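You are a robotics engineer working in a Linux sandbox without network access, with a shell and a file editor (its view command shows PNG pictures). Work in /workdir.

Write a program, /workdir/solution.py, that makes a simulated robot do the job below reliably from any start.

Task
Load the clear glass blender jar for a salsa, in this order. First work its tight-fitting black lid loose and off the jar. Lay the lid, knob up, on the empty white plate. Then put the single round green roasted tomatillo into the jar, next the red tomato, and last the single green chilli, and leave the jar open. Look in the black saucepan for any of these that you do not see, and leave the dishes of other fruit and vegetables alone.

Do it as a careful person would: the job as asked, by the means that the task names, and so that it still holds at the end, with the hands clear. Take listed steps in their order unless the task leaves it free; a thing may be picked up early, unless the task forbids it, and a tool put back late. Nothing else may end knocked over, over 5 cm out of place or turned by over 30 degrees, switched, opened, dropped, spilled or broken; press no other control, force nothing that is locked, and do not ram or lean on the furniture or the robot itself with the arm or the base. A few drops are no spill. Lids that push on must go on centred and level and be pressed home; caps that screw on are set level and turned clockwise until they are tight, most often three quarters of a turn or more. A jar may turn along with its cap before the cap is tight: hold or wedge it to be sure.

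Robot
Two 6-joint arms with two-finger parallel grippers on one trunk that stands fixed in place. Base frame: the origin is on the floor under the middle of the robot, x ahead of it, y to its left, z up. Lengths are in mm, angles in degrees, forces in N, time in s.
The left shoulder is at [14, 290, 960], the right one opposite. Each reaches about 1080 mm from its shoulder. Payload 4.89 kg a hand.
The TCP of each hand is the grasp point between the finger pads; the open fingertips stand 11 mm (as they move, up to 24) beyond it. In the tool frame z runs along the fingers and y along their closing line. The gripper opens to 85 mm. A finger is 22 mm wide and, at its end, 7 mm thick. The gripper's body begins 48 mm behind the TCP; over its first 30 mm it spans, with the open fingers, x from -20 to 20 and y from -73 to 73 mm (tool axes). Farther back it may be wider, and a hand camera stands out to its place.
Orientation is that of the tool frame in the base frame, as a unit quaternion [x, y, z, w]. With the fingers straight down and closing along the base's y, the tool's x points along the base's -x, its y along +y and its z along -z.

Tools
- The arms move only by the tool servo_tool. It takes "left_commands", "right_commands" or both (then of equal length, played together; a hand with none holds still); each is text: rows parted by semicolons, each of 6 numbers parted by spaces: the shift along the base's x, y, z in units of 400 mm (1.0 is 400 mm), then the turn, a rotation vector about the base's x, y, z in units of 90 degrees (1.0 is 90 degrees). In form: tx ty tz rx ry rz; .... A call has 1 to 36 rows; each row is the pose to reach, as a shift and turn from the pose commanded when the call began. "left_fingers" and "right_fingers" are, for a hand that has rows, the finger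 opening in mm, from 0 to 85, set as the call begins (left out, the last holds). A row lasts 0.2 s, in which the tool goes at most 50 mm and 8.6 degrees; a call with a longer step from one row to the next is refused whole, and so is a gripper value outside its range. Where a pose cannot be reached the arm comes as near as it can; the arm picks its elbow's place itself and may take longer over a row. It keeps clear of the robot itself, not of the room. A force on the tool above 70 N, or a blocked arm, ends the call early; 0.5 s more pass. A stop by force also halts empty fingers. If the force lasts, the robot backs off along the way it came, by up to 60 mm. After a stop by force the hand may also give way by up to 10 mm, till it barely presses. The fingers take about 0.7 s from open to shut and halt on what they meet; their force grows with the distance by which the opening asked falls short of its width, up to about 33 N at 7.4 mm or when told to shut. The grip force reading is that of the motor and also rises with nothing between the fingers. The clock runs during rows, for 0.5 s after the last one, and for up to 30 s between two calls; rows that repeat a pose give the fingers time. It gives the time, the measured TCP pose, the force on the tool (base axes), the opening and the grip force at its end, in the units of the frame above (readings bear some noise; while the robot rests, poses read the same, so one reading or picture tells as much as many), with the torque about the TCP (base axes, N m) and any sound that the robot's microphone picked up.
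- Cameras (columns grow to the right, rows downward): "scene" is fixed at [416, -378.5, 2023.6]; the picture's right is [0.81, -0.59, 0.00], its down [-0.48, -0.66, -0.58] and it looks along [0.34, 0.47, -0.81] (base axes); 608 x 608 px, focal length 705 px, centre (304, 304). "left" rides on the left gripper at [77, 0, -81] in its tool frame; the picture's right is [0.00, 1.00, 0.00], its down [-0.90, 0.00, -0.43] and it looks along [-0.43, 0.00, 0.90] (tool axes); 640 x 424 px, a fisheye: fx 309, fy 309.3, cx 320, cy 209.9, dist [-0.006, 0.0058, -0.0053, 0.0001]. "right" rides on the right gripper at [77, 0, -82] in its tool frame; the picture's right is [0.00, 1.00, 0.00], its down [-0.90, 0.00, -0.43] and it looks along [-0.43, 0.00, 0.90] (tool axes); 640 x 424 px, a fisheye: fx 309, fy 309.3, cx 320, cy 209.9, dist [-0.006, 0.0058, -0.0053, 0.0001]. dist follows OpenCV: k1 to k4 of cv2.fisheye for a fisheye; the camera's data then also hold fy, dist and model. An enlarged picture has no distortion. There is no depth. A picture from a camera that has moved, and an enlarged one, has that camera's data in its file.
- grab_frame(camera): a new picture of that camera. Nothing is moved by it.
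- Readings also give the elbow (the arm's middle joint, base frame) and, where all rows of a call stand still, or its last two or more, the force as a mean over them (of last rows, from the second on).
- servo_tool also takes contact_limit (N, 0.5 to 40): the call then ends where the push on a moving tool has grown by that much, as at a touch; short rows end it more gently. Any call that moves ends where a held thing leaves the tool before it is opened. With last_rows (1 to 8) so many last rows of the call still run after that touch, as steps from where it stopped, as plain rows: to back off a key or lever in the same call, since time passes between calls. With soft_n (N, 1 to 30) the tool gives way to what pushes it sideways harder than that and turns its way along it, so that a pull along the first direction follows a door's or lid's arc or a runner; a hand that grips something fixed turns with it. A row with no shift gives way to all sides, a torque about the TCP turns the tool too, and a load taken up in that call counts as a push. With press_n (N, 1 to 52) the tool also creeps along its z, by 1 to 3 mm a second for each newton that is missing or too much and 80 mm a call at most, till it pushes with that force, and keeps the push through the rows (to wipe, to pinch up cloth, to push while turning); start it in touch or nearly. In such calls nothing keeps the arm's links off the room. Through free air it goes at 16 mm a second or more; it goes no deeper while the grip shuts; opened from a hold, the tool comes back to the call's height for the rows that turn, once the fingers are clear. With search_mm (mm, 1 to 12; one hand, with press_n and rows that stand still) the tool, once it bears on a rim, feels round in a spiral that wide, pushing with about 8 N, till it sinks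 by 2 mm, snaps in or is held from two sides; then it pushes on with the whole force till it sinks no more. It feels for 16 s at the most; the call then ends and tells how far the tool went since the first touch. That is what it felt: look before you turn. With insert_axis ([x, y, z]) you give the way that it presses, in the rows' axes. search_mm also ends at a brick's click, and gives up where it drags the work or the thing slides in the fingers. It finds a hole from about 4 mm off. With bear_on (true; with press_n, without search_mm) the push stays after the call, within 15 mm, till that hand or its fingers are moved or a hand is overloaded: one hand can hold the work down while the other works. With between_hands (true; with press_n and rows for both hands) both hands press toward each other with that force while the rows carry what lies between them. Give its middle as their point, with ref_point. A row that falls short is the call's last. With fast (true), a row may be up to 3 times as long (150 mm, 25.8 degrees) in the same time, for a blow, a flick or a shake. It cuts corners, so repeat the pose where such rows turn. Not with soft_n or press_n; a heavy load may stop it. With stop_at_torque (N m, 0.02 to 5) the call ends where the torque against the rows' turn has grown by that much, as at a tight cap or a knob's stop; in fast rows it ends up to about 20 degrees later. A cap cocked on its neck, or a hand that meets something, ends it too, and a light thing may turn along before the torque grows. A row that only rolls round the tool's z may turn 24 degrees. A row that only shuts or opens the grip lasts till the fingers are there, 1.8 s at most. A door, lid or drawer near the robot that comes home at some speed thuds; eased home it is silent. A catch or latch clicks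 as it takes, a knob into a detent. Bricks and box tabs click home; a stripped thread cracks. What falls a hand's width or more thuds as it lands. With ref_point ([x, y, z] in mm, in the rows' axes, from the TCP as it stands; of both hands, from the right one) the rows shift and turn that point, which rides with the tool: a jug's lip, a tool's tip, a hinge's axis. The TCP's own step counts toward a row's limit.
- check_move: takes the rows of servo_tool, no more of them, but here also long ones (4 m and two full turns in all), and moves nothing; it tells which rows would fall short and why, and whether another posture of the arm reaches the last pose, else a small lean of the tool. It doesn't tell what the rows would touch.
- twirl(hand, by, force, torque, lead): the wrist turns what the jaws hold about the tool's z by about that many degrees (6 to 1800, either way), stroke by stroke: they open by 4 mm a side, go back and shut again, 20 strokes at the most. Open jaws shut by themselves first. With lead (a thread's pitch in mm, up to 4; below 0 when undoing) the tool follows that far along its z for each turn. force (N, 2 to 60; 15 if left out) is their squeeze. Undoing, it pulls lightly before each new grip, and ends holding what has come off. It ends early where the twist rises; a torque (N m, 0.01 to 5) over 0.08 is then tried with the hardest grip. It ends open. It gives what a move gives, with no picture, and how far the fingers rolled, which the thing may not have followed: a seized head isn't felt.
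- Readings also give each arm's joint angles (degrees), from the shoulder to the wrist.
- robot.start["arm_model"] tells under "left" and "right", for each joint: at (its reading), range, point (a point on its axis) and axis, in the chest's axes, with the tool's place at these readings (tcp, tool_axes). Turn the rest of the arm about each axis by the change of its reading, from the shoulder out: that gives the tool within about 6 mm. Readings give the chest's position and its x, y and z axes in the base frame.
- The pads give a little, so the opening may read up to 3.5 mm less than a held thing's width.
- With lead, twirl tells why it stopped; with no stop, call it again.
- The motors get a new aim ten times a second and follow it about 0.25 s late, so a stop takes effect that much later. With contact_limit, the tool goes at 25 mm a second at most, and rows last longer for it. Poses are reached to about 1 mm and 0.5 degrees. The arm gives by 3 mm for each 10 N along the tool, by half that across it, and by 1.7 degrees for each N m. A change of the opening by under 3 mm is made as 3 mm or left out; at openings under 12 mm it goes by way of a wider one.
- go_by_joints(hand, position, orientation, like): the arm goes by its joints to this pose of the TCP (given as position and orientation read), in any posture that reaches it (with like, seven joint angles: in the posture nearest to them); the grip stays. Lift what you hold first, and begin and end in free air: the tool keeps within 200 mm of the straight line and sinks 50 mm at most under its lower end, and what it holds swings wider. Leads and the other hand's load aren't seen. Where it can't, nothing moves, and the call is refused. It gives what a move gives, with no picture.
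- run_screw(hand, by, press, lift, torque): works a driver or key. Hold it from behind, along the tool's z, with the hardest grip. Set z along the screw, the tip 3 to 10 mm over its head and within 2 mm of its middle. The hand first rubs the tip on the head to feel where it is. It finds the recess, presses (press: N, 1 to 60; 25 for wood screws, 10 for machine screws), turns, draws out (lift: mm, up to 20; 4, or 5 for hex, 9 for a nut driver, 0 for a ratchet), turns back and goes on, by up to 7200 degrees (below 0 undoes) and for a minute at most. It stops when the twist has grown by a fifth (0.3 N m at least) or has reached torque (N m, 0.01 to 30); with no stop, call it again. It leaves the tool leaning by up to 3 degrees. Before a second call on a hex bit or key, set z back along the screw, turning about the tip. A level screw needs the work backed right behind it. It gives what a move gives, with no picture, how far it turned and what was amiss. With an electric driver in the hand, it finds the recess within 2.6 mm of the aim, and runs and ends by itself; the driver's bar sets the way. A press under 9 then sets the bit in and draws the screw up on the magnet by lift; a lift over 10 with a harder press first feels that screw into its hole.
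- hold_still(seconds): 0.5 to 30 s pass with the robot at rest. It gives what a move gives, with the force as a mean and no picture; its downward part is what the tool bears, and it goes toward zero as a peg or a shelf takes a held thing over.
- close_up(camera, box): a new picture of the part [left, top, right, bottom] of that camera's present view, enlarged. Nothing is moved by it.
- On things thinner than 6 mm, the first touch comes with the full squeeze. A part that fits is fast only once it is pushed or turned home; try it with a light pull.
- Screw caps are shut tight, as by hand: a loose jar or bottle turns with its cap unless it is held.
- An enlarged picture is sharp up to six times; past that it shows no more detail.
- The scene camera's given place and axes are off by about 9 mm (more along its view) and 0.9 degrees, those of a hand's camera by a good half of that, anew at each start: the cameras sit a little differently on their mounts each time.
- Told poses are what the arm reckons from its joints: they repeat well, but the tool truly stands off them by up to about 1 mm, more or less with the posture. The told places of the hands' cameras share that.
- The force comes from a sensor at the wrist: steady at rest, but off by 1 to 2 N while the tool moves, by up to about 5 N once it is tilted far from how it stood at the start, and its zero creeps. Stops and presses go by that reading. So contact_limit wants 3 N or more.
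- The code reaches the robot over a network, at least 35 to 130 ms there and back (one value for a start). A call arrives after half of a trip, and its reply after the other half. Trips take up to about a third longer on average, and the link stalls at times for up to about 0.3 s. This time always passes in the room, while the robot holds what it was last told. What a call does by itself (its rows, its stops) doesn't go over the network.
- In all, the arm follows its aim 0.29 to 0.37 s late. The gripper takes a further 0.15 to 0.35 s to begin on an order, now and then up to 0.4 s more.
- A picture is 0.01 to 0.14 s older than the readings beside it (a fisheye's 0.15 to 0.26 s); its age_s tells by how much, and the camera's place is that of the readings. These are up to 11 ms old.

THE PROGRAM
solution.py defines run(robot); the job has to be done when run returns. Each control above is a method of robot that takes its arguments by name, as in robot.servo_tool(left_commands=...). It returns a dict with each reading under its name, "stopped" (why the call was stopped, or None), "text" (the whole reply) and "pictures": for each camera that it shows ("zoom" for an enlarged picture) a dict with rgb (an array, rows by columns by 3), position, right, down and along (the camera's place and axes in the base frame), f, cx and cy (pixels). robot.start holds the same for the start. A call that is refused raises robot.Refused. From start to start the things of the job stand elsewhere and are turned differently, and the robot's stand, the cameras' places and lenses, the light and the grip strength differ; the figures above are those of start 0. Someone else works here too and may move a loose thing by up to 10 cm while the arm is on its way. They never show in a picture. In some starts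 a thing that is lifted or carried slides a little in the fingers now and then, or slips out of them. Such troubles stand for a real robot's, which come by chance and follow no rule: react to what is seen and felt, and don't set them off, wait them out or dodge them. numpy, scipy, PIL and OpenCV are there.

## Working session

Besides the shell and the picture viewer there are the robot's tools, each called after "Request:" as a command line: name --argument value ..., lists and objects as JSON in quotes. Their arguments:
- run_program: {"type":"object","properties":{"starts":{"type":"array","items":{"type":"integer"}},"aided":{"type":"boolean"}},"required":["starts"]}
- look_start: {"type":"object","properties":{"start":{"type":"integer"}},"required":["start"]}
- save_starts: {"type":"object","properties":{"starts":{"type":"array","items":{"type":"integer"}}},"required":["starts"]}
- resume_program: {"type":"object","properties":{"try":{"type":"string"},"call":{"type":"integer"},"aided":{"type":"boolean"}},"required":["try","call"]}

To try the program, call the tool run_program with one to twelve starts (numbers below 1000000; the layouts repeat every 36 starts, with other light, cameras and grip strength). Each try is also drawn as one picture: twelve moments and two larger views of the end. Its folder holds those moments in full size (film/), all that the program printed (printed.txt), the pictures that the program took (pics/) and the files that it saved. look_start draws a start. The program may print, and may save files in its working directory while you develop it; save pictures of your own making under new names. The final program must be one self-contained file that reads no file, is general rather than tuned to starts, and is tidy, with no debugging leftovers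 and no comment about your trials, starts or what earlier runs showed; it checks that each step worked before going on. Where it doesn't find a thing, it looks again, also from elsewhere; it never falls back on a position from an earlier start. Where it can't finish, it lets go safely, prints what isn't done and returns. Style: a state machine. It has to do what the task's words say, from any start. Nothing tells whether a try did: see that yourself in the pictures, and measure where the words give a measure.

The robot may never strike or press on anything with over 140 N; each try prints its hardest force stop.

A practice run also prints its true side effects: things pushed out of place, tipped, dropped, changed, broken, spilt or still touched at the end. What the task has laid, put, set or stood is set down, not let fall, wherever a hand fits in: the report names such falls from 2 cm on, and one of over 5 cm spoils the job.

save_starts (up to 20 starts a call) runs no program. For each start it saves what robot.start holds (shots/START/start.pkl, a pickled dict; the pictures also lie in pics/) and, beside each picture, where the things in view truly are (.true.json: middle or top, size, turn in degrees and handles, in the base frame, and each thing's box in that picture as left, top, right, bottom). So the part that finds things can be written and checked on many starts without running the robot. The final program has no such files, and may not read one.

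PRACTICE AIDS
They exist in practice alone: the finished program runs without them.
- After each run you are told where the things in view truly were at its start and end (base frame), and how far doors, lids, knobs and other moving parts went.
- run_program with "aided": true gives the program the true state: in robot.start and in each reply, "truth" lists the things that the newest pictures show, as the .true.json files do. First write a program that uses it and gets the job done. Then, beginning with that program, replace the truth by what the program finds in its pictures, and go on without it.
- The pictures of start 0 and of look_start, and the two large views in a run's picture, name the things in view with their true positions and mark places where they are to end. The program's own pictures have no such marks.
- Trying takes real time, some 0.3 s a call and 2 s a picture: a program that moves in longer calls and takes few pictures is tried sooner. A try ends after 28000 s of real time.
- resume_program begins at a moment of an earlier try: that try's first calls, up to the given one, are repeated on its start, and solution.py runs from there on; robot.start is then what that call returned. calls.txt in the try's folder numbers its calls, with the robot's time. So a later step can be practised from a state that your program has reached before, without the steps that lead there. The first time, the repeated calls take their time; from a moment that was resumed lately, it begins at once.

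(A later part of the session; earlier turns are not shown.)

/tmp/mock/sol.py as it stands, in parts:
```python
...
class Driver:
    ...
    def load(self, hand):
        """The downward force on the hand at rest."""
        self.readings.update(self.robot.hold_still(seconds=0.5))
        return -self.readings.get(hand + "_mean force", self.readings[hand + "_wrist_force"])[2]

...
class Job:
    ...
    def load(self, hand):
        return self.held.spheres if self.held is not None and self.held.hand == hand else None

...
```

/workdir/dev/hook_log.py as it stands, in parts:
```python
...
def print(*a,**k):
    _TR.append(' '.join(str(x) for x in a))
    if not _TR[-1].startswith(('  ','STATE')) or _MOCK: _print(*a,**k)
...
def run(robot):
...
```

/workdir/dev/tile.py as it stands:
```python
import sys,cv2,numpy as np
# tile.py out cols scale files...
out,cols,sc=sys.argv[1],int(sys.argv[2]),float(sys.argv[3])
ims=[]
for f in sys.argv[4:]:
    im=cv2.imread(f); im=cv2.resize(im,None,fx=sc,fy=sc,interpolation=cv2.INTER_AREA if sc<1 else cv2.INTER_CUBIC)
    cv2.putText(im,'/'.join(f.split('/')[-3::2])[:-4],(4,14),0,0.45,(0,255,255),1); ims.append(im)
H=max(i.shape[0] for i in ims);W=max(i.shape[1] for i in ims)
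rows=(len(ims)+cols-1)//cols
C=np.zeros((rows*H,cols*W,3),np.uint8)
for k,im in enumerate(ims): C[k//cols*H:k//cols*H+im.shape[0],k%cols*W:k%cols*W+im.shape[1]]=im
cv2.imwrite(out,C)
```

```bash
cd /workdir && cat dev/tab.py; python dev/tab.py 2>/dev/null | head -40; for s in 3 4 10 13 17 20; do echo == $s; grep -E "STATE|\|" runs/016_start$s/trace.txt | sed -E 's/\{[^}]*\}//; s/F \[[^]]*\]//; s/\[[0-9.]+, -?[0-9.]+, [0-9.]+\] +op/op/' | awk '/STATE/{printf "\n%s: ",$2;next}{sub(/.*\|/,"");printf "%s;",$0}' | cut -c1-330; done
```

```text
import pickle,numpy as np,json
for i in range(36):
    s=pickle.load(open(f'shots/{i}/start.pkl','rb'))
    T={}
    for c in ('scene','left','right'):
        for t in json.load(open(f'shots/{i}/pics/000_{c}.true.json'))['things']: T.setdefault(t['name'],t)
    def f(n):
        if n not in T: return '--'
        t=T[n]; return '%d,%d,%d y%d'%(*t['centre'],t['yaw'])
    print(i,'|'.join(f(n) for n in ['blender lid','enamel plate','roasted tomatillo','plum tomato','jalapeno chilli']),'| cam',s['pictures']['scene']['position'].round(), [n for n in T if n not in ['blender jar','blender lid','enamel plate','roasted tomatillo','plum tomato','jalapeno chilli']])
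0 1022,99,1150 y-13|849,638,911 y47|939,-285,964 y-93|901,-205,972 y-95|936,270,911 y-8 | cam [ 416. -378. 2024.] []
1 709,139,1150 y-87|845,348,911 y84|889,-285,964 y-93|851,-205,972 y-95|870,38,911 y110 | cam [ 532.  960. 2194.] []
2 727,128,1150 y-38|809,379,911 y-92|889,-335,964 y-93|851,-255,972 y-95|969,308,911 y-22 | cam [ 338.  765. 1792.] []
3 915,202,1150 y-93|868,440,911 y152|939,-285,964 y-93|901,-205,972 y-95|1088,172,911 y-29 | cam [ 261. -426. 1904.] []
4 854,298,1150 y-13|765,709,911 y-152|889,-285,964 y-93|851,-205,972 y-95|994,487,911 y-88 | cam [-185. 1550. 2252.] []
5 820,91,1150 y-159|795,455,911 y149|889,-285,964 y-93|851,-205,972 y-95|853,258,911 y4 | cam [ 208.  904. 2269.] []
6 979,182,1150 y-12|823,550,911 y-70|939,-284,964 y-93|901,-205,972 y-95|959,320,911 y-94 | cam [ 306. -950. 1875.] []
7 704,45,1150 y-137|791,421,911 y136|839,-334,964 y-93|801,-255,972 y-95|950,220,911 y-8 | cam [ 521.  817. 1916.] []
8 832,147,1150 y-92|861,685,911 y-70|889,-285,964 y-93|851,-205,972 y-95|899,408,911 y45 | cam [-183. 1564. 2230.] []
9 877,131,1150 y-158|877,702,911 y179|889,-285,964 y-93|851,-205,972 y-95|917,322,911 y88 | cam [ 573.  967. 2056.] []
10 777,120,1150 y176|865,536,911 y-66|889,-285,964 y-93|851,-205,972 y-95|1015,31,911 y-102 | cam [ 562. -640. 1869.] []
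11 848,183,1150 y-126|786,616,911 y158|889,-284,964 y-93|851,-205,972 y-95|1041,200,911 y-166 | cam [ 331. -774. 2128.] []
12 909,90,1150 y-81|926,581,911 y106|939,-335,964 y-93|901,-255,972 y-95|950,321,911 y90 | cam [ 287. -531. 1974.] []
13 863,87,1150 y40|746,662,911 y178|889,-284,964 y-93|851,-205,972 y-95|919,596,911 y126 | cam [ 484. -531. 1908.] []
14 745,113,1150 y-3|786,548,911 y-41|889,-285,964 y-93|851,-205,972 y-95|936,184,911 y-97 | cam [ 232.  760. 1994.] []
15 777,18,1150 y96|879,575,911 y75|889,-335,964 y-93|851,-255,972 y-95|841,337,911 y-110 | cam [ 357. -624. 1907.] []
16 903,15,1150 y25|873,516,911 y-155|889,-334,964 y-93|851,-255,972 y-95|949,227,911 y-174 | cam [ -78. 1024. 2013.] []
17 755,173,1150 y50|764,623,911 y-152|889,-284,964 y-93|851,-205,972 y-95|1061,191,911 y3 | cam [ 457. -424. 1987.] []
18 803,38,1150 y-178|699,382,911 y-121|839,-335,964 y-93|801,-255,972 y-95|989,169,911 y178 | cam [ 387.  732. 1848.] []
19 725,3,1150 y72|776,580,911 y-173|839,-335,964 y-93|801,-255,972 y-95|894,94,911 y166 | cam [ 321. -674. 1779.] []
20 828,62,1150 y-29|784,423,911 y146|889,-334,964 y-93|851,-255,972 y-95|1013,237,911 y-44 | cam [ 774.  845. 1876.] []
21 774,124,1150 y-20|823,396,911 y7|939,-284,964 y-93|901,-205,972 y-95|1035,528,911 y-93 | cam [ 820.  860. 1951.] []
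22 759,211,1150 y-172|769,502,911 y-175|889,-285,964 y-93|851,-205,972 y-95|1002,163,911 y173 | cam [ 498. -520. 1904.] []
23 826,39,1150 y-10|797,486,911 y38|889,-335,964 y-93|851,-255,972 y-95|770,268,911 y-85 | cam [ 270. -461. 1987.] []
24 880,37,1150 y47|782,593,911 y-9|889,-285,964 y-93|851,-205,972 y-95|740,261,911 y-163 | cam [ 477.  799. 2033.] []
25 713,32,1150 y-70|718,511,911 y-179|839,-335,964 y-93|801,-255,972 y-95|880,286,911 y120 | cam [ 601. -580. 1927.] []
26 947,125,1150 y55|865,643,911 y0|939,-284,964 y-93|901,-205,972 y-95|1034,487,911 y-83 | cam [ 269.  790. 2000.] []
27 797,98,1150 y103|768,465,911 y164|889,-485,964 y-93|850,-405,972 y-95|964,8,911 y140 | cam [ 242. -430. 2066.] []
28 867,-53,1150 y54|697,401,911 y-166|839,-435,964 y-93|800,-355,972 y-95|961,202,911 y141 | cam [ 870.  774. 1852.] []
29 797,-56,1150 y133|802,386,911 y56|889,-385,964 y-93|851,-305,972 y-95|995,-4,911 y138 | cam [ 262. -918. 2071.] []
30 783,118,1150 y-28|884,362,911 y-161|939,-284,964 y-93|901,-205,972 y-95|980,80,911 y-101 | cam [ 828.  746. 1958.] []
31 906,72,1150 y161|819,494,911 y-74|889,-285,964 y-93|851,-205,972 y-95|913,260,911 y26 | cam [ 115.  757. 1815.] []
32 762,133,1150 y25|850,639,911 y132|889,-335,964 y-93|851,-255,972 y-95|944,340,911 y-10 | cam [ -20.  834. 1856.] []
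33 874,59,1150 y142|856,715,911 y-31|939,-285,964 y-93|901,-205,972 y-95|1000,293,911 y-18 | cam [ 318. -450. 2003.] []
34 885,72,1150 y7|809,434,911 y173|939,-285,964 y-93|901,-205,972 y-95|1082,232,911 y152 | cam [ -12.  935. 1915.] []
35 983,104,1150 y-106|878,554,911 y164|939,-285,964 y-93|901,-205,972 y-95|957,303,911 y87 | cam [  547. -1018.  1925.] []
== 3

survey: 
slide_jar:  jar [863, 129, 1027] y-93 t0 lid [865, 153, 1160] y-93 t0; jar [863, 129, 1018] y-93 t0 lid [865, 153, 1150] y-93 t0;
pick:  chilli [1029, 217, 963] y-30 t6;
set_down:  chilli [827, 646, 972] y-20 t6; chilli [828, 646, 930] y-19 t7; chilli [828, 646, 911] y-19 t6;
slide_jar:  jar [863, 130, 1020] y-93 t0 lid [865, 154, 1153] y-93 t0; jar [913, 178, 1026] y-93 t0 lid [915, 202, 1159] y-93 t0; jar [913, 178, 1018] y-93 t0 lid [915, 202, 1150] y-93 t0;
pull_lid:  lid [914, 202, 1172] y-94 t0; lid [915, 202, 1205] y-94 t0;
lay_lid:  lid [867, 440, 987] y-34 t1; lid [868, 440, 945] y-34 t0; lid [868, 440, 927] y-34 t0;
pick:  tomatillo [922, -269, 1050] y-93 t28;
deliver:  tomatillo [914, 203, 1187] y-21 t32; tomatillo [917, 203, 1182] y-21 t32; tomatillo [916, 203, 1155] y-21 t32; tomatillo [896, 190, 936] y-60 t168;
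pick:  tomato [896, -220, 1060] y-95 t67;
deliver:  tomato [904, 196, 1194] y-143 t78; tomato [905, 195, 1153] y-144 t77; tomatillo [893, 192, 935] y-68 t164 tomato [933, 213, 949] y116 t106;
pick:  chilli [821, 649, 1001] y-19 t6;
deliver:  chilli [915, 203, 1182] y-29 t11; chilli [916, 203, 1110] y-29 t11; chilli [883, 211, 955] y-134 t54;
check: 
== 4

survey: 
turn_jar:  jar [850, 274, 1018] y-99 t0 lid [854, 298, 1150] y-99 t0;
pull_lid:  lid [854, 300, 1173] y-99 t7; lid [853, 300, 1206] y-99 t7;
lay_lid:  lid [762, 709, 989] y-29 t7; lid [763, 709, 946] y-29 t7; lid [763, 710, 936] y-28 t9; lid [764, 708, 927] y-28 t0;
pick:  tomatillo [870, -270, 1050] y-94 t29;
deliver:  tomatillo [833, 276, 1186] y-13 t24; tomatillo [833, 277, 1154] y-13 t24; tomatillo [865, 321, 936] y63 t159;
pick:  tomato [851, -212, 1061] y-95 t67;
deliver:  tomato [837, 282, 1194] y-144 t78; tomato [837, 282, 1154] y-145 t77; tomato [841, 279, 954] y115 t53;
pick:  chilli [976, 475, 998] y-89 t7;
deliver:  chilli [859, 297, 1180] y-106 t18; chilli [858, 298, 1170] y-106 t18; chilli [857, 297, 1109] y-106 t18; tomatillo [848, 323, 935] y56 t164 chilli [871, 293, 934] y-105 t131;
turn_back:  jar [855, 279, 1018] y-95 t0 tomatillo [848, 327, 935] y60 t164 tomato [846, 282, 954] y121 t51 chilli [874, 299, 934] y-100 t131; jar [872, 298, 1018] y-9 t0 tomatillo [823, 295, 935] y147 t164 tomato [868, 290, 954] y-153 t51 chilli [853, 319, 934] y-14 t131;
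check: 
== 10

survey: 
slide_jar: 
pull_lid:  lid [777, 121, 1172] y176 t1; lid [778, 120, 1205] y176 t1;
lay_lid:  lid [865, 536, 987] y-174 t1; lid [866, 536, 945] y-174 t1; lid [866, 536, 927] y-174 t0;
pick:  tomatillo [871, -270, 1049] y-93 t29;
deliver:  tomatillo [777, 119, 1186] y-49 t13; tomatillo [778, 119, 1125] y-49 t13; tomatillo [753, 117, 935] y-57 t29;
pick:  tomato [850, -213, 1061] y-95 t67;
deliver:  tomato [778, 119, 1194] y-112 t70; tomato [777, 120, 1124] y-113 t70; tomato [797, 108, 949] y-132 t24;
pick:  chilli [1017, 29, 911] y-81 t6; chilli [1017, 28, 911] y-74 t6; chilli [1018, 29, 911] y-70 t6; chilli [989, 101, 956] y-71 t6;
deliver:  chilli [781, 120, 1180] y-51 t51; chilli [781, 120, 1092] y-50 t51; chilli [772, 134, 954] y-82 t57;
check: 
== 13

survey: 
turn_jar:  jar [842, 99, 1018] y150 t0 lid [863, 87, 1150] y150 t0;
pull_lid: 
recover: 
survey: 
pull_lid:  lid [864, 87, 1172] y150 t0; lid [863, 87, 1205] y150 t0;
lay_lid:  lid [747, 663, 987] y-120 t0; lid [746, 663, 945] y-120 t0; lid [747, 663, 927] y-120 t0;
pick:  tomatillo [871, -270, 1051] y-93 t29;
deliver:  tomatillo [863, 87, 1186] y-35 t7; tomatillo [865, 85, 1177] y-35 t7; tomatillo [865, 86, 1124] y-35 t6; tomatillo [843, 76, 935] y-33 t29;
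pick:  tomato [852, -212, 1061] y-95 t67;
deliver:  tomato [864, 87, 1195] y-103 t75; tomato [865, 87, 1140] y-103 t75; tomato [886, 85, 948] y-82 t22;
pick:  chilli [914, 600, 1000] y126 t6;
deliver:  chilli [865, 86, 1182] y127 t24; chilli [863, 87, 1111] y127 t24; tomato [886, 84, 948] y-83 t17 chilli [843, 108, 944] y38 t109;
turn_back:  jar [882, 101, 1017] y38 t0 tomatillo [861, 110, 935] y-144 t28 tomato [854, 66, 947] y167 t17 chilli [891, 99, 944] y-73 t110;
check: 
== 17

survey: 
slide_jar:  jar [771, 191, 1020] y50 t0 lid [756, 173, 1153] y50 t0; jar [770, 121, 1026] y50 t0 lid [754, 103, 1159] y50 t0; jar [770, 122, 1018] y50 t0 lid [754, 104, 1151] y50 t0;
pick:  chilli [1006, 214, 981] y4 t7;
set_down:  chilli [843, 405, 972] y-16 t6; chilli [843, 406, 930] y-16 t7; chilli [842, 406, 911] y-17 t7;
slide_jar:  jar [769, 121, 1021] y50 t0 lid [754, 103, 1153] y50 t0; jar [770, 192, 1026] y50 t0 lid [755, 174, 1159] y50 t0; jar [770, 191, 1018] y50 t0 lid [754, 173, 1150] y50 t0;
turn_jar:  jar [730, 184, 1017] y154 t0 lid [752, 174, 1150] y154 t0;
pull_lid:  lid [753, 174, 1172] y155 t0; lid [752, 174, 1205] y155 t0;
lay_lid:  lid [764, 623, 988] y-155 t1; lid [765, 623, 945] y-155 t1; lid [764, 624, 927] y-155 t0;
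pick:  tomatillo [871, -271, 1050] y-94 t29;
deliver:  tomatillo [752, 172, 1186] y-42 t7; tomatillo [753, 172, 1124] y-42 t7; tomatillo [726, 169, 938] y-73 t51;
pick:  tomato [851, -213, 1061] y-95 t67;
deliver:  tomato [753, 175, 1195] y-125 t70; tomato [754, 173, 1126] y-125 t70; tomatillo [728, 163, 937] y-91 t41 tomato [772, 166, 947] y-110 t24;
pick:  chilli [835, 408, 1001] y-16 t6;
deliver:  chilli [752, 177, 1182] y-15 t12; chilli [752, 177, 1079] y-14 t12; chilli [752, 197, 944] y15 t151;
turn_back:  jar [735, 184, 1018] y151 t0 tomatillo [731, 162, 937] y-97 t40 tomato [775, 163, 947] y-113 t24 chilli [757, 196, 944] y12 t151; jar [766, 189, 1017] y47 t0 tomatillo [746, 197, 936] y159 t40 tomato [736, 155, 947] y142 t23 chilli [772, 164, 944] y-94 t151;
check: 
== 20

survey: 
turn_jar:  jar [830, 38, 1017] y-85 t0 lid [828, 62, 1150] y-85 t0;
pull_lid:  lid [828, 62, 1173] y-85 t0; lid [828, 61, 1205] y-85 t0;
lay_lid:  lid [784, 424, 987] y-15 t0; lid [784, 423, 945] y-16 t0; lid [784, 424, 927] y-16 t0;
pick:  tomatillo [870, -320, 1049] y-93 t29;
deliver:  tomatillo [828, 60, 1187] y-51 t14; tomatillo [828, 60, 1124] y-50 t14; tomatillo [817, 36, 939] y-44 t128;
pick:  tomato [850, -262, 1059] y-95 t67;
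deliver:  tomato [827, 63, 1195] y-134 t68; tomato [828, 62, 1125] y-135 t68; tomatillo [804, 58, 938] y26 t71 tomato [835, 81, 948] y166 t14;
pick:  chilli [975, 264, 989] y-37 t7;
deliver:  chilli [830, 64, 1183] y-54 t7; chilli [828, 64, 1110] y-54 t7; chilli [827, 32, 944] y-6 t133;
turn_back:  jar [847, 52, 1018] y-30 t0 tomatillo [816, 42, 938] y84 t70 tomato [815, 81, 948] y-138 t14 chilli [851, 45, 944] y49 t133;
check: 
```

```bash
cd /workdir && python - <<'E'
import pickle
for s in (0,3,13):
    L=pickle.load(open(f'runs/016_start{s}/log.pkl','rb'))
    print(s,[(e['n'],e['kw']['camera'],e.get('why')) for e in L if e['name']=='grab_frame'][:40])
E
python dev/tile.py view/a.png 3 0.8 runs/016_start3/pics/003_left.png runs/016_start3/pics/004_right.png runs/016_start3/pics/005_scene.png runs/016_start13/pics/003_left.png runs/016_start13/pics/004_right.png runs/016_start13/pics/005_scene.png
```

```text
0 [(3, 'left', 'survey'), (4, 'right', 'survey'), (5, 'scene', 'survey'), (8, 'left', 'measure_knob'), (14, 'left', 'measure_knob'), (17, 'left', 'measure_knob'), (23, 'left', 'measure_knob'), (26, 'right', 'measure_handle'), (31, 'left', 'measure_knob'), (43, 'left', 'measure'), (44, 'right', 'measure'), (45, 'scene', 'measure'), (50, 'left', 'measure_knob'), (53, 'right', 'measure_item'), (61, 'right', 'measure_jar'), (63, 'left', 'survey'), (64, 'right', 'survey'), (65, 'scene', 'survey'), (73, 'left', 'measure_item'), (82, 'left', 'measure_jar'), (86, 'left', 'deliver'), (89, 'right', 'measure_item'), (104, 'left', 'measure_item'), (112, 'left', 'measure_jar'), (116, 'left', 'deliver'), (118, 'left', 'measure_item'), (127, 'left', 'measure_jar'), (131, 'left', 'deliver'), (134, 'left', 'survey'), (135, 'right', 'survey'), (136, 'scene', 'survey'), (139, 'left',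 'survey'), (140, 'right', 'survey'), (141, 'scene', 'survey'), (144, 'left', 'survey'), (145, 'right', 'survey'), (146, 'scene', 'survey'), (149, 'left', 'survey'), (150, 'right', 'survey'), (151, 'scene', 'survey')]
3 [(3, 'left', 'survey'), (4, 'right', 'survey'), (5, 'scene', 'survey'), (8, 'left', 'measure_knob'), (16, 'left', 'measure_knob'), (19, 'left', 'measure_item'), (33, 'left', 'measure_knob'), (41, 'left', 'measure_knob'), (44, 'right', 'measure_handle'), (48, 'left', 'measure_knob'), (59, 'left', 'measure'), (60, 'right', 'measure'), (61, 'scene', 'measure'), (66, 'left', 'measure_knob'), (69, 'right', 'measure_item'), (77, 'right', 'measure_jar'), (82, 'right', 'deliver'), (84, 'right', 'measure_item'), (92, 'right', 'measure_jar'), (96, 'right', 'deliver'), (99, 'left', 'measure_item'), (109, 'left', 'measure_jar'), (113, 'left', 'deliver'), (116, 'left', 'check'), (117, 'right', 'check'), (118, 'scene', 'check')]
13 [(3, 'left', 'survey'), (4, 'right', 'survey'), (5, 'scene', 'survey'), (8, 'left', 'measure_knob'), (14, 'left', 'measure_knob'), (21, 'left', 'survey'), (22, 'right', 'survey'), (23, 'scene', 'survey'), (27, 'right', 'measure_handle'), (31, 'left', 'measure_knob'), (42, 'left', 'measure'), (43, 'right', 'measure'), (44, 'scene', 'measure'), (49, 'left', 'measure_knob'), (52, 'right', 'measure_item'), (60, 'right', 'measure_jar'), (65, 'right', 'deliver'), (67, 'right', 'measure_item'), (75, 'right', 'measure_jar'), (79, 'right', 'deliver'), (82, 'left', 'measure_item'), (90, 'left', 'measure_jar'), (94, 'left', 'deliver'), (96, 'left', 'measure_jar'), (102, 'left', 'measure_jar'), (105, 'left', 'check'), (106, 'right', 'check'), (107, 'scene', 'check')][ WARN:0@0.022] global loadsave.cpp:275 findDecoder imread_('runs/016_start3/pics/003_left.png'):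 can't open/read file: check file path/integrity
Traceback (most recent call last):
  File "/workdir/dev/tile.py", line 6, in <module>
    im=cv2.imread(f); im=cv2.resize(im,None,fx=sc,fy=sc,interpolation=cv2.INTER_AREA if sc<1 else cv2.INTER_CUBIC)
                         ~~~~~~~~~~^^^^^^^^^^^^^^^^^^^^^^^^^^^^^^^^^^^^^^^^^^^^^^^^^^^^^^^^^^^^^^^^^^^^^^^^^^^^^^^
cv2.error: OpenCV(4.12.0) /io/opencv/modules/imgproc/src/resize.cpp:4208: error: (-215:Assertion failed) !ssize.empty() in function 'resize'
```

View /workdir/view/a.png

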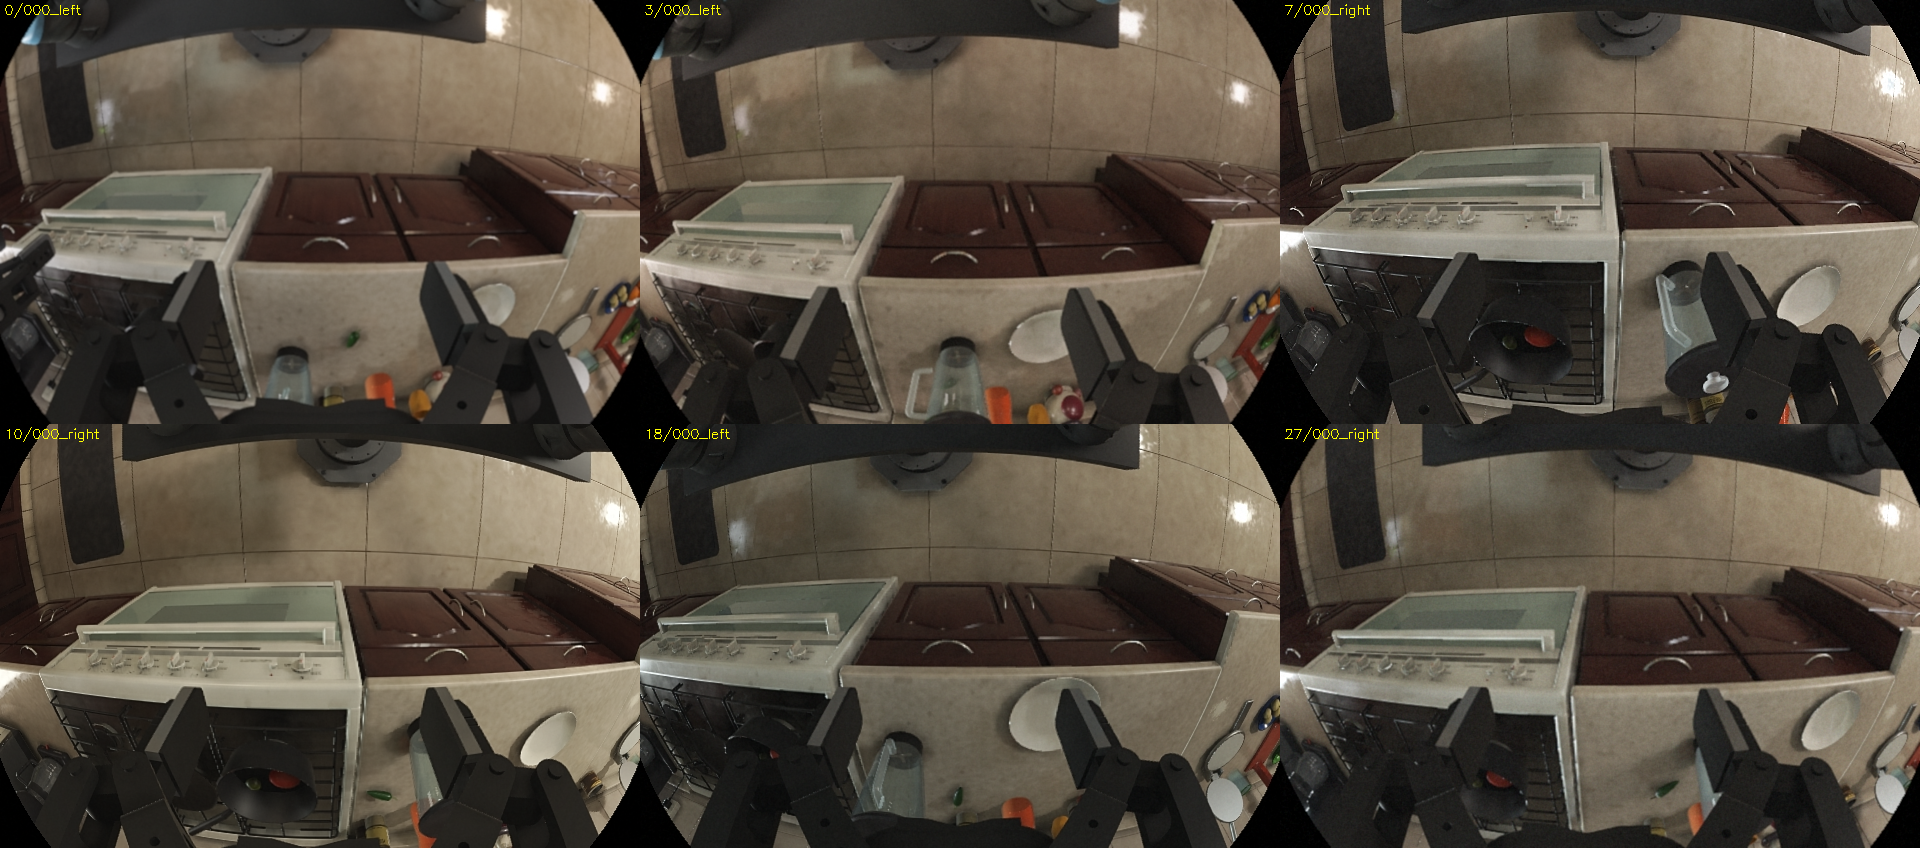

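```bash
cd /workdir && cat > dev/data.py <<'E'
"""dataset of looks from logged runs"""
import pickle,glob,json,cv2,numpy as np,os
def loadpic(f):
    p=json.load(open(f[:-4]+'.json'));p={k:(np.array(v) if isinstance(v,list) else v) for k,v in p.items()}
    p['rgb']=cv2.imread(f)[:,:,::-1].copy();return p
def looks(run):
    L=pickle.load(open(f'/workdir/runs/{run}/log.pkl','rb'))
    F=sorted(f for f in glob.glob(f'/workdir/runs/{run}/pics/*.png') if not os.path.basename(f).startswith('000'))
    G=[e for e in L if e['name'] in('grab_frame','close_up')]
    assert len(F)==len(G),(run,len(F),len(G))
    for e,f in zip(G,F): e['file']=f; e['run']=run; e['cam']=e['kw']['camera']
    return G
def runs(pat): return sorted(os.path.basename(d) for d in glob.glob(f'/workdir/runs/{pat}') if os.path.exists(d+'/log.pkl'))
E
python - <<'E'
import sys; sys.path.insert(0,'/workdir/dev')
import data,subprocess
fs=[]
for r in ('016_start3','016_start13','016_start17'):
    fs+=[e['file'] for e in data.looks(r)[:3]]
subprocess.run(['python','dev/tile.py','view/a.png','3','0.95']+fs)
print(open(fs[0][:-4]+'.json').read())
E
```

```text
{"position": [526.2, 339.3, 1413.2], "right": [0.0866, 0.9962, -0.0032], "down": [0.6478, -0.0539, 0.7599], "along": [0.7568, -0.0679, -0.65], "f": 309.0, "cx": 320.0, "cy": 209.9, "fy": 309.3, "dist": [-0.006, 0.0058, -0.0053, 0.0001], "model": "fisheye", "age_s": 0.189}
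```

View /workdir/view/a.png

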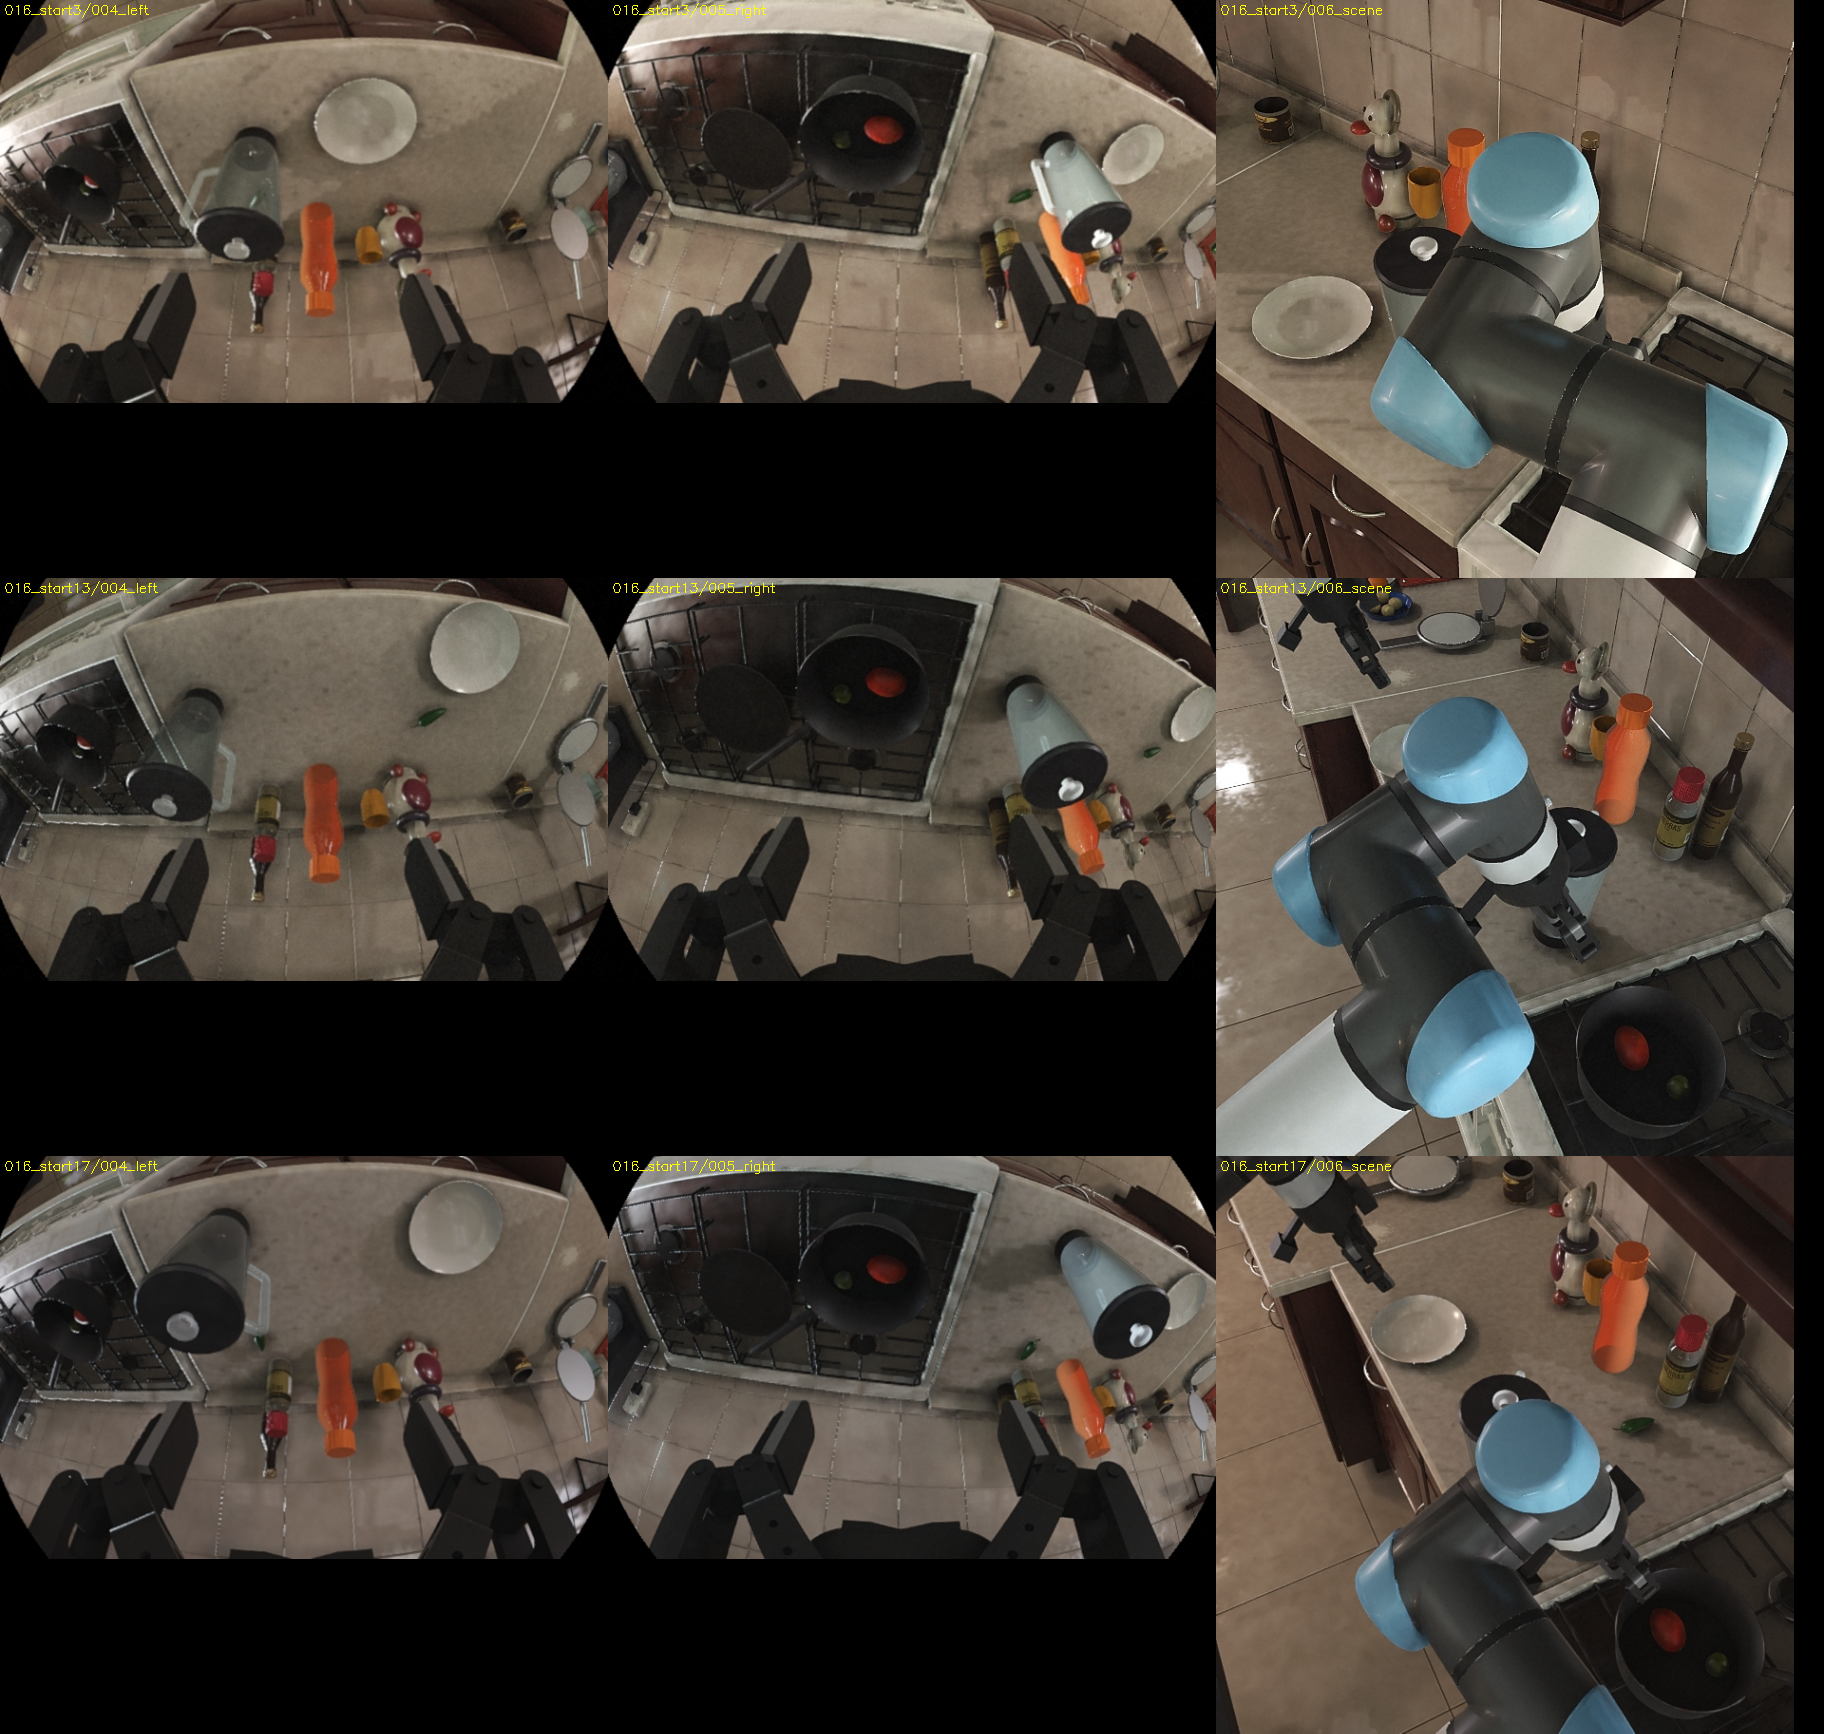

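```bash
cd /workdir && python - <<'E'
import sys; sys.path.insert(0,'/workdir/dev')
import data,subprocess
fs=[e['file'] for e in data.looks('016_start13')[3:] if e['why'] not in('survey',) and e['cam']!='scene']
print(len(fs))
subprocess.run(['python','dev/tile.py','view/a.png','4','0.75']+fs[:20])
E
```

```text
20
```

View /workdir/view/a.png

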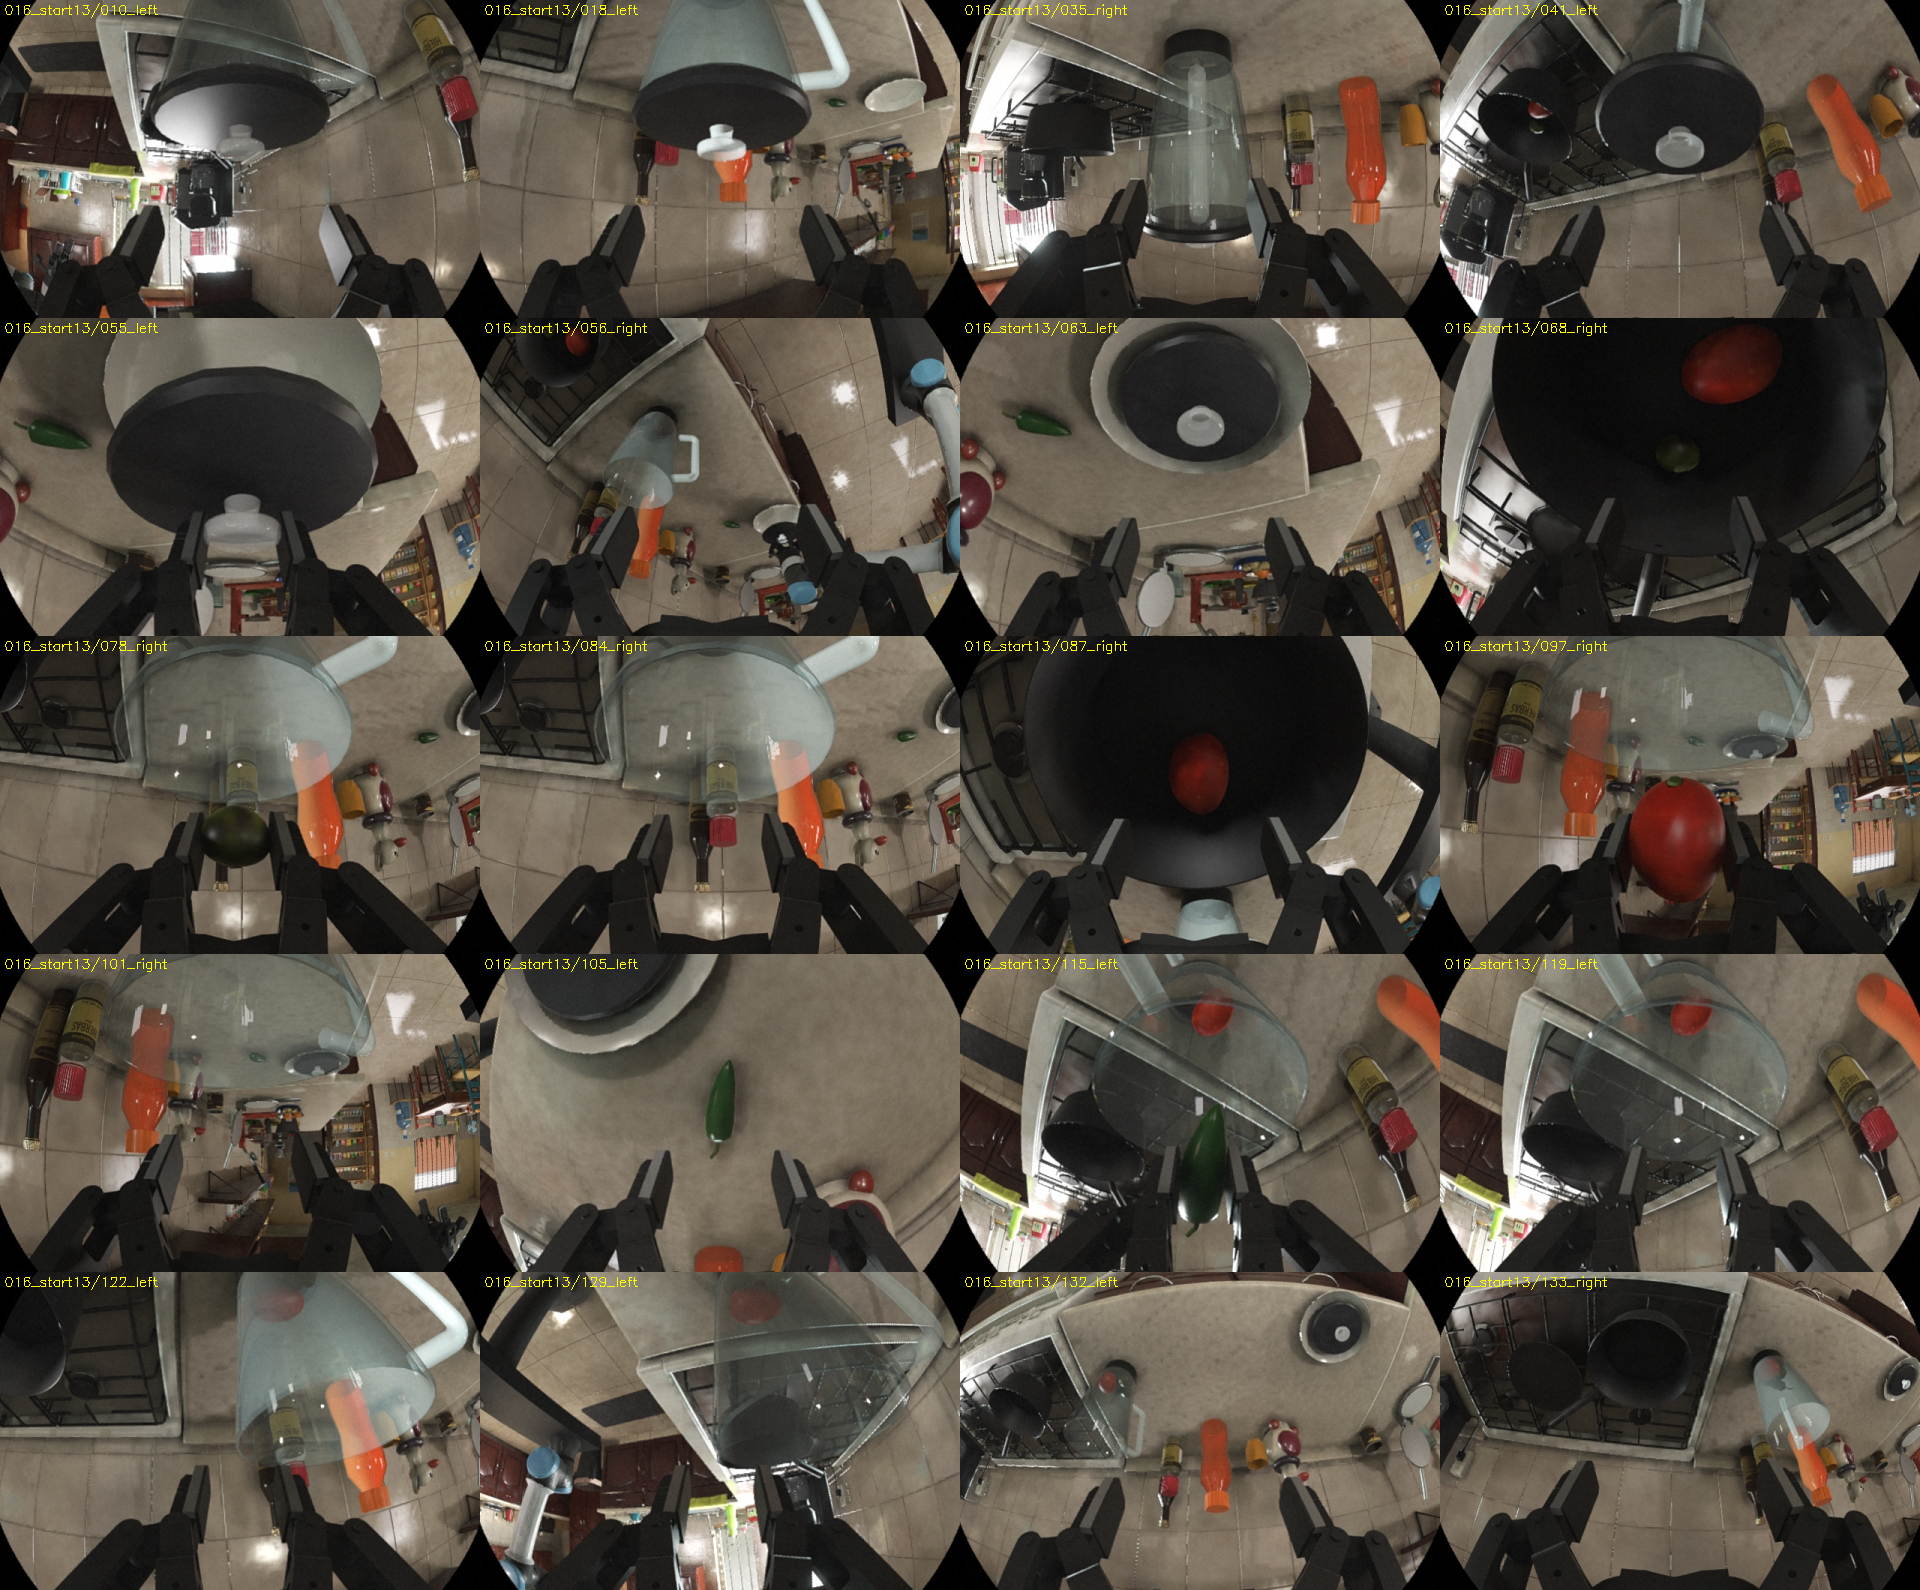

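```bash
cd /workdir && cat dev/lib0.py | head -40; python - <<'E'
import sys; sys.path.insert(0,'/workdir/dev')
import data,cv2,numpy as np
G=data.looks('016_start13')
sel=[G[0],G[1],G[8],G[15],G[18],G[21]]
rows=[]
for e in sel:
    im=data.loadpic(e['file'])['rgb'].astype(np.float32)
    s=cv2.GaussianBlur(im,(0,0),1.0)
    lg=np.log(s+12)
    blue=lg[...,2]-lg[...,0]
    L=np.log(s.mean(-1)+12)
    a=np.clip((blue+0.3)/0.5*255,0,255).astype(np.uint8); b=np.clip((L-2.6)/3*255,0,255).astype(np.uint8)
    rows.append(np.hstack([im[...,::-1].astype(np.uint8),cv2.cvtColor(a,cv2.COLOR_GRAY2BGR),cv2.cvtColor(b,cv2.COLOR_GRAY2BGR)]))
cv2.imwrite('view/a.png',cv2.resize(np.vstack(rows),None,fx=0.75,fy=0.75,interpolation=cv2.INTER_AREA))
E
```

```text
import numpy as np, time
from scipy.spatial.transform import Rotation as Rot
Z=np.array([0,0,1.])
def unit(v):
    v=np.asarray(v,float); return v/np.linalg.norm(v)
def orient(az,pitch,roll=0):
    """z heads to azimuth az, pitch below horizontal; roll 0: camera underneath / toward the robot"""
    a,p=np.radians([az,pitch])
    z=np.array([np.cos(a)*np.cos(p),np.sin(a)*np.cos(p),-np.sin(p)])
    y=np.array([-np.sin(a),np.cos(a),0])
    return np.c_[np.cross(y,z),y,z]@Rot.from_euler('z',roll,degrees=True).as_matrix()
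def ik(hand,p,R):
    s=1 if hand=='left' else -1
    B=np.array([60,420*s,960.]);z=R[:,2];W=p-242*z-B
    r=np.hypot(W[0],W[1]);phi=np.arctan2(W[1],W[0])+s*np.arcsin(134/r)
    u=np.array([np.cos(phi),np.sin(phi),0]);n=np.array([-u[1],u[0],0])
    e=unit(np.cross(z,n));w=W-100*e;a,h=w@u,w[2];d=np.hypot(a,h)
    c=(d*d-425**2-392**2)/(2*425*392)
    if abs(c)>1: return None,d
    q4=np.arccos(c);q2=np.arctan2(a,h)-np.arctan2(392*np.sin(q4),425+392*np.cos(q4))
    q5=q2+q4+np.arctan2(e[2],e@u);q6=np.arccos(-s*z@n)
    x=R[:,0];q7=np.arctan2(np.cross(-e,x)@z,-e@x)*-s
    return np.degrees([-s*phi,q2,0,q4,q5,q6,q7]),d
class Bot:
    def __init__(s,robot):
        s.r=robot;s.last=robot.start;s.truth={};s.note(robot.start);s.cmd={h:s.pose(h) for h in ('left','right')}
    def note(s,r):
        s.last=r
        t=r.get('truth')
        if t:
            for x in (t['things'] if isinstance(t,dict) and 'things' in t else t):
                if isinstance(x,dict): s.truth[x['name']]=x
        return r
    def pose(s,h):
        return np.array(s.last[h+'_position']),Rot.from_quat(s.last[h+'_orientation']).as_matrix()
    def F(s,h): return np.array(s.last[h+'_wrist_force'])
    def move(s,h,p=None,R=None,fingers=None,step=45,astep=8,hold=0,**kw):
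        p0,R0=s.cmd[h]
        p=p0 if p is None else np.asarray(p,float);R=R0 if R is None else R
        rv=Rot.from_matrix(R@R0.T).as_rotvec(degrees=True)
```

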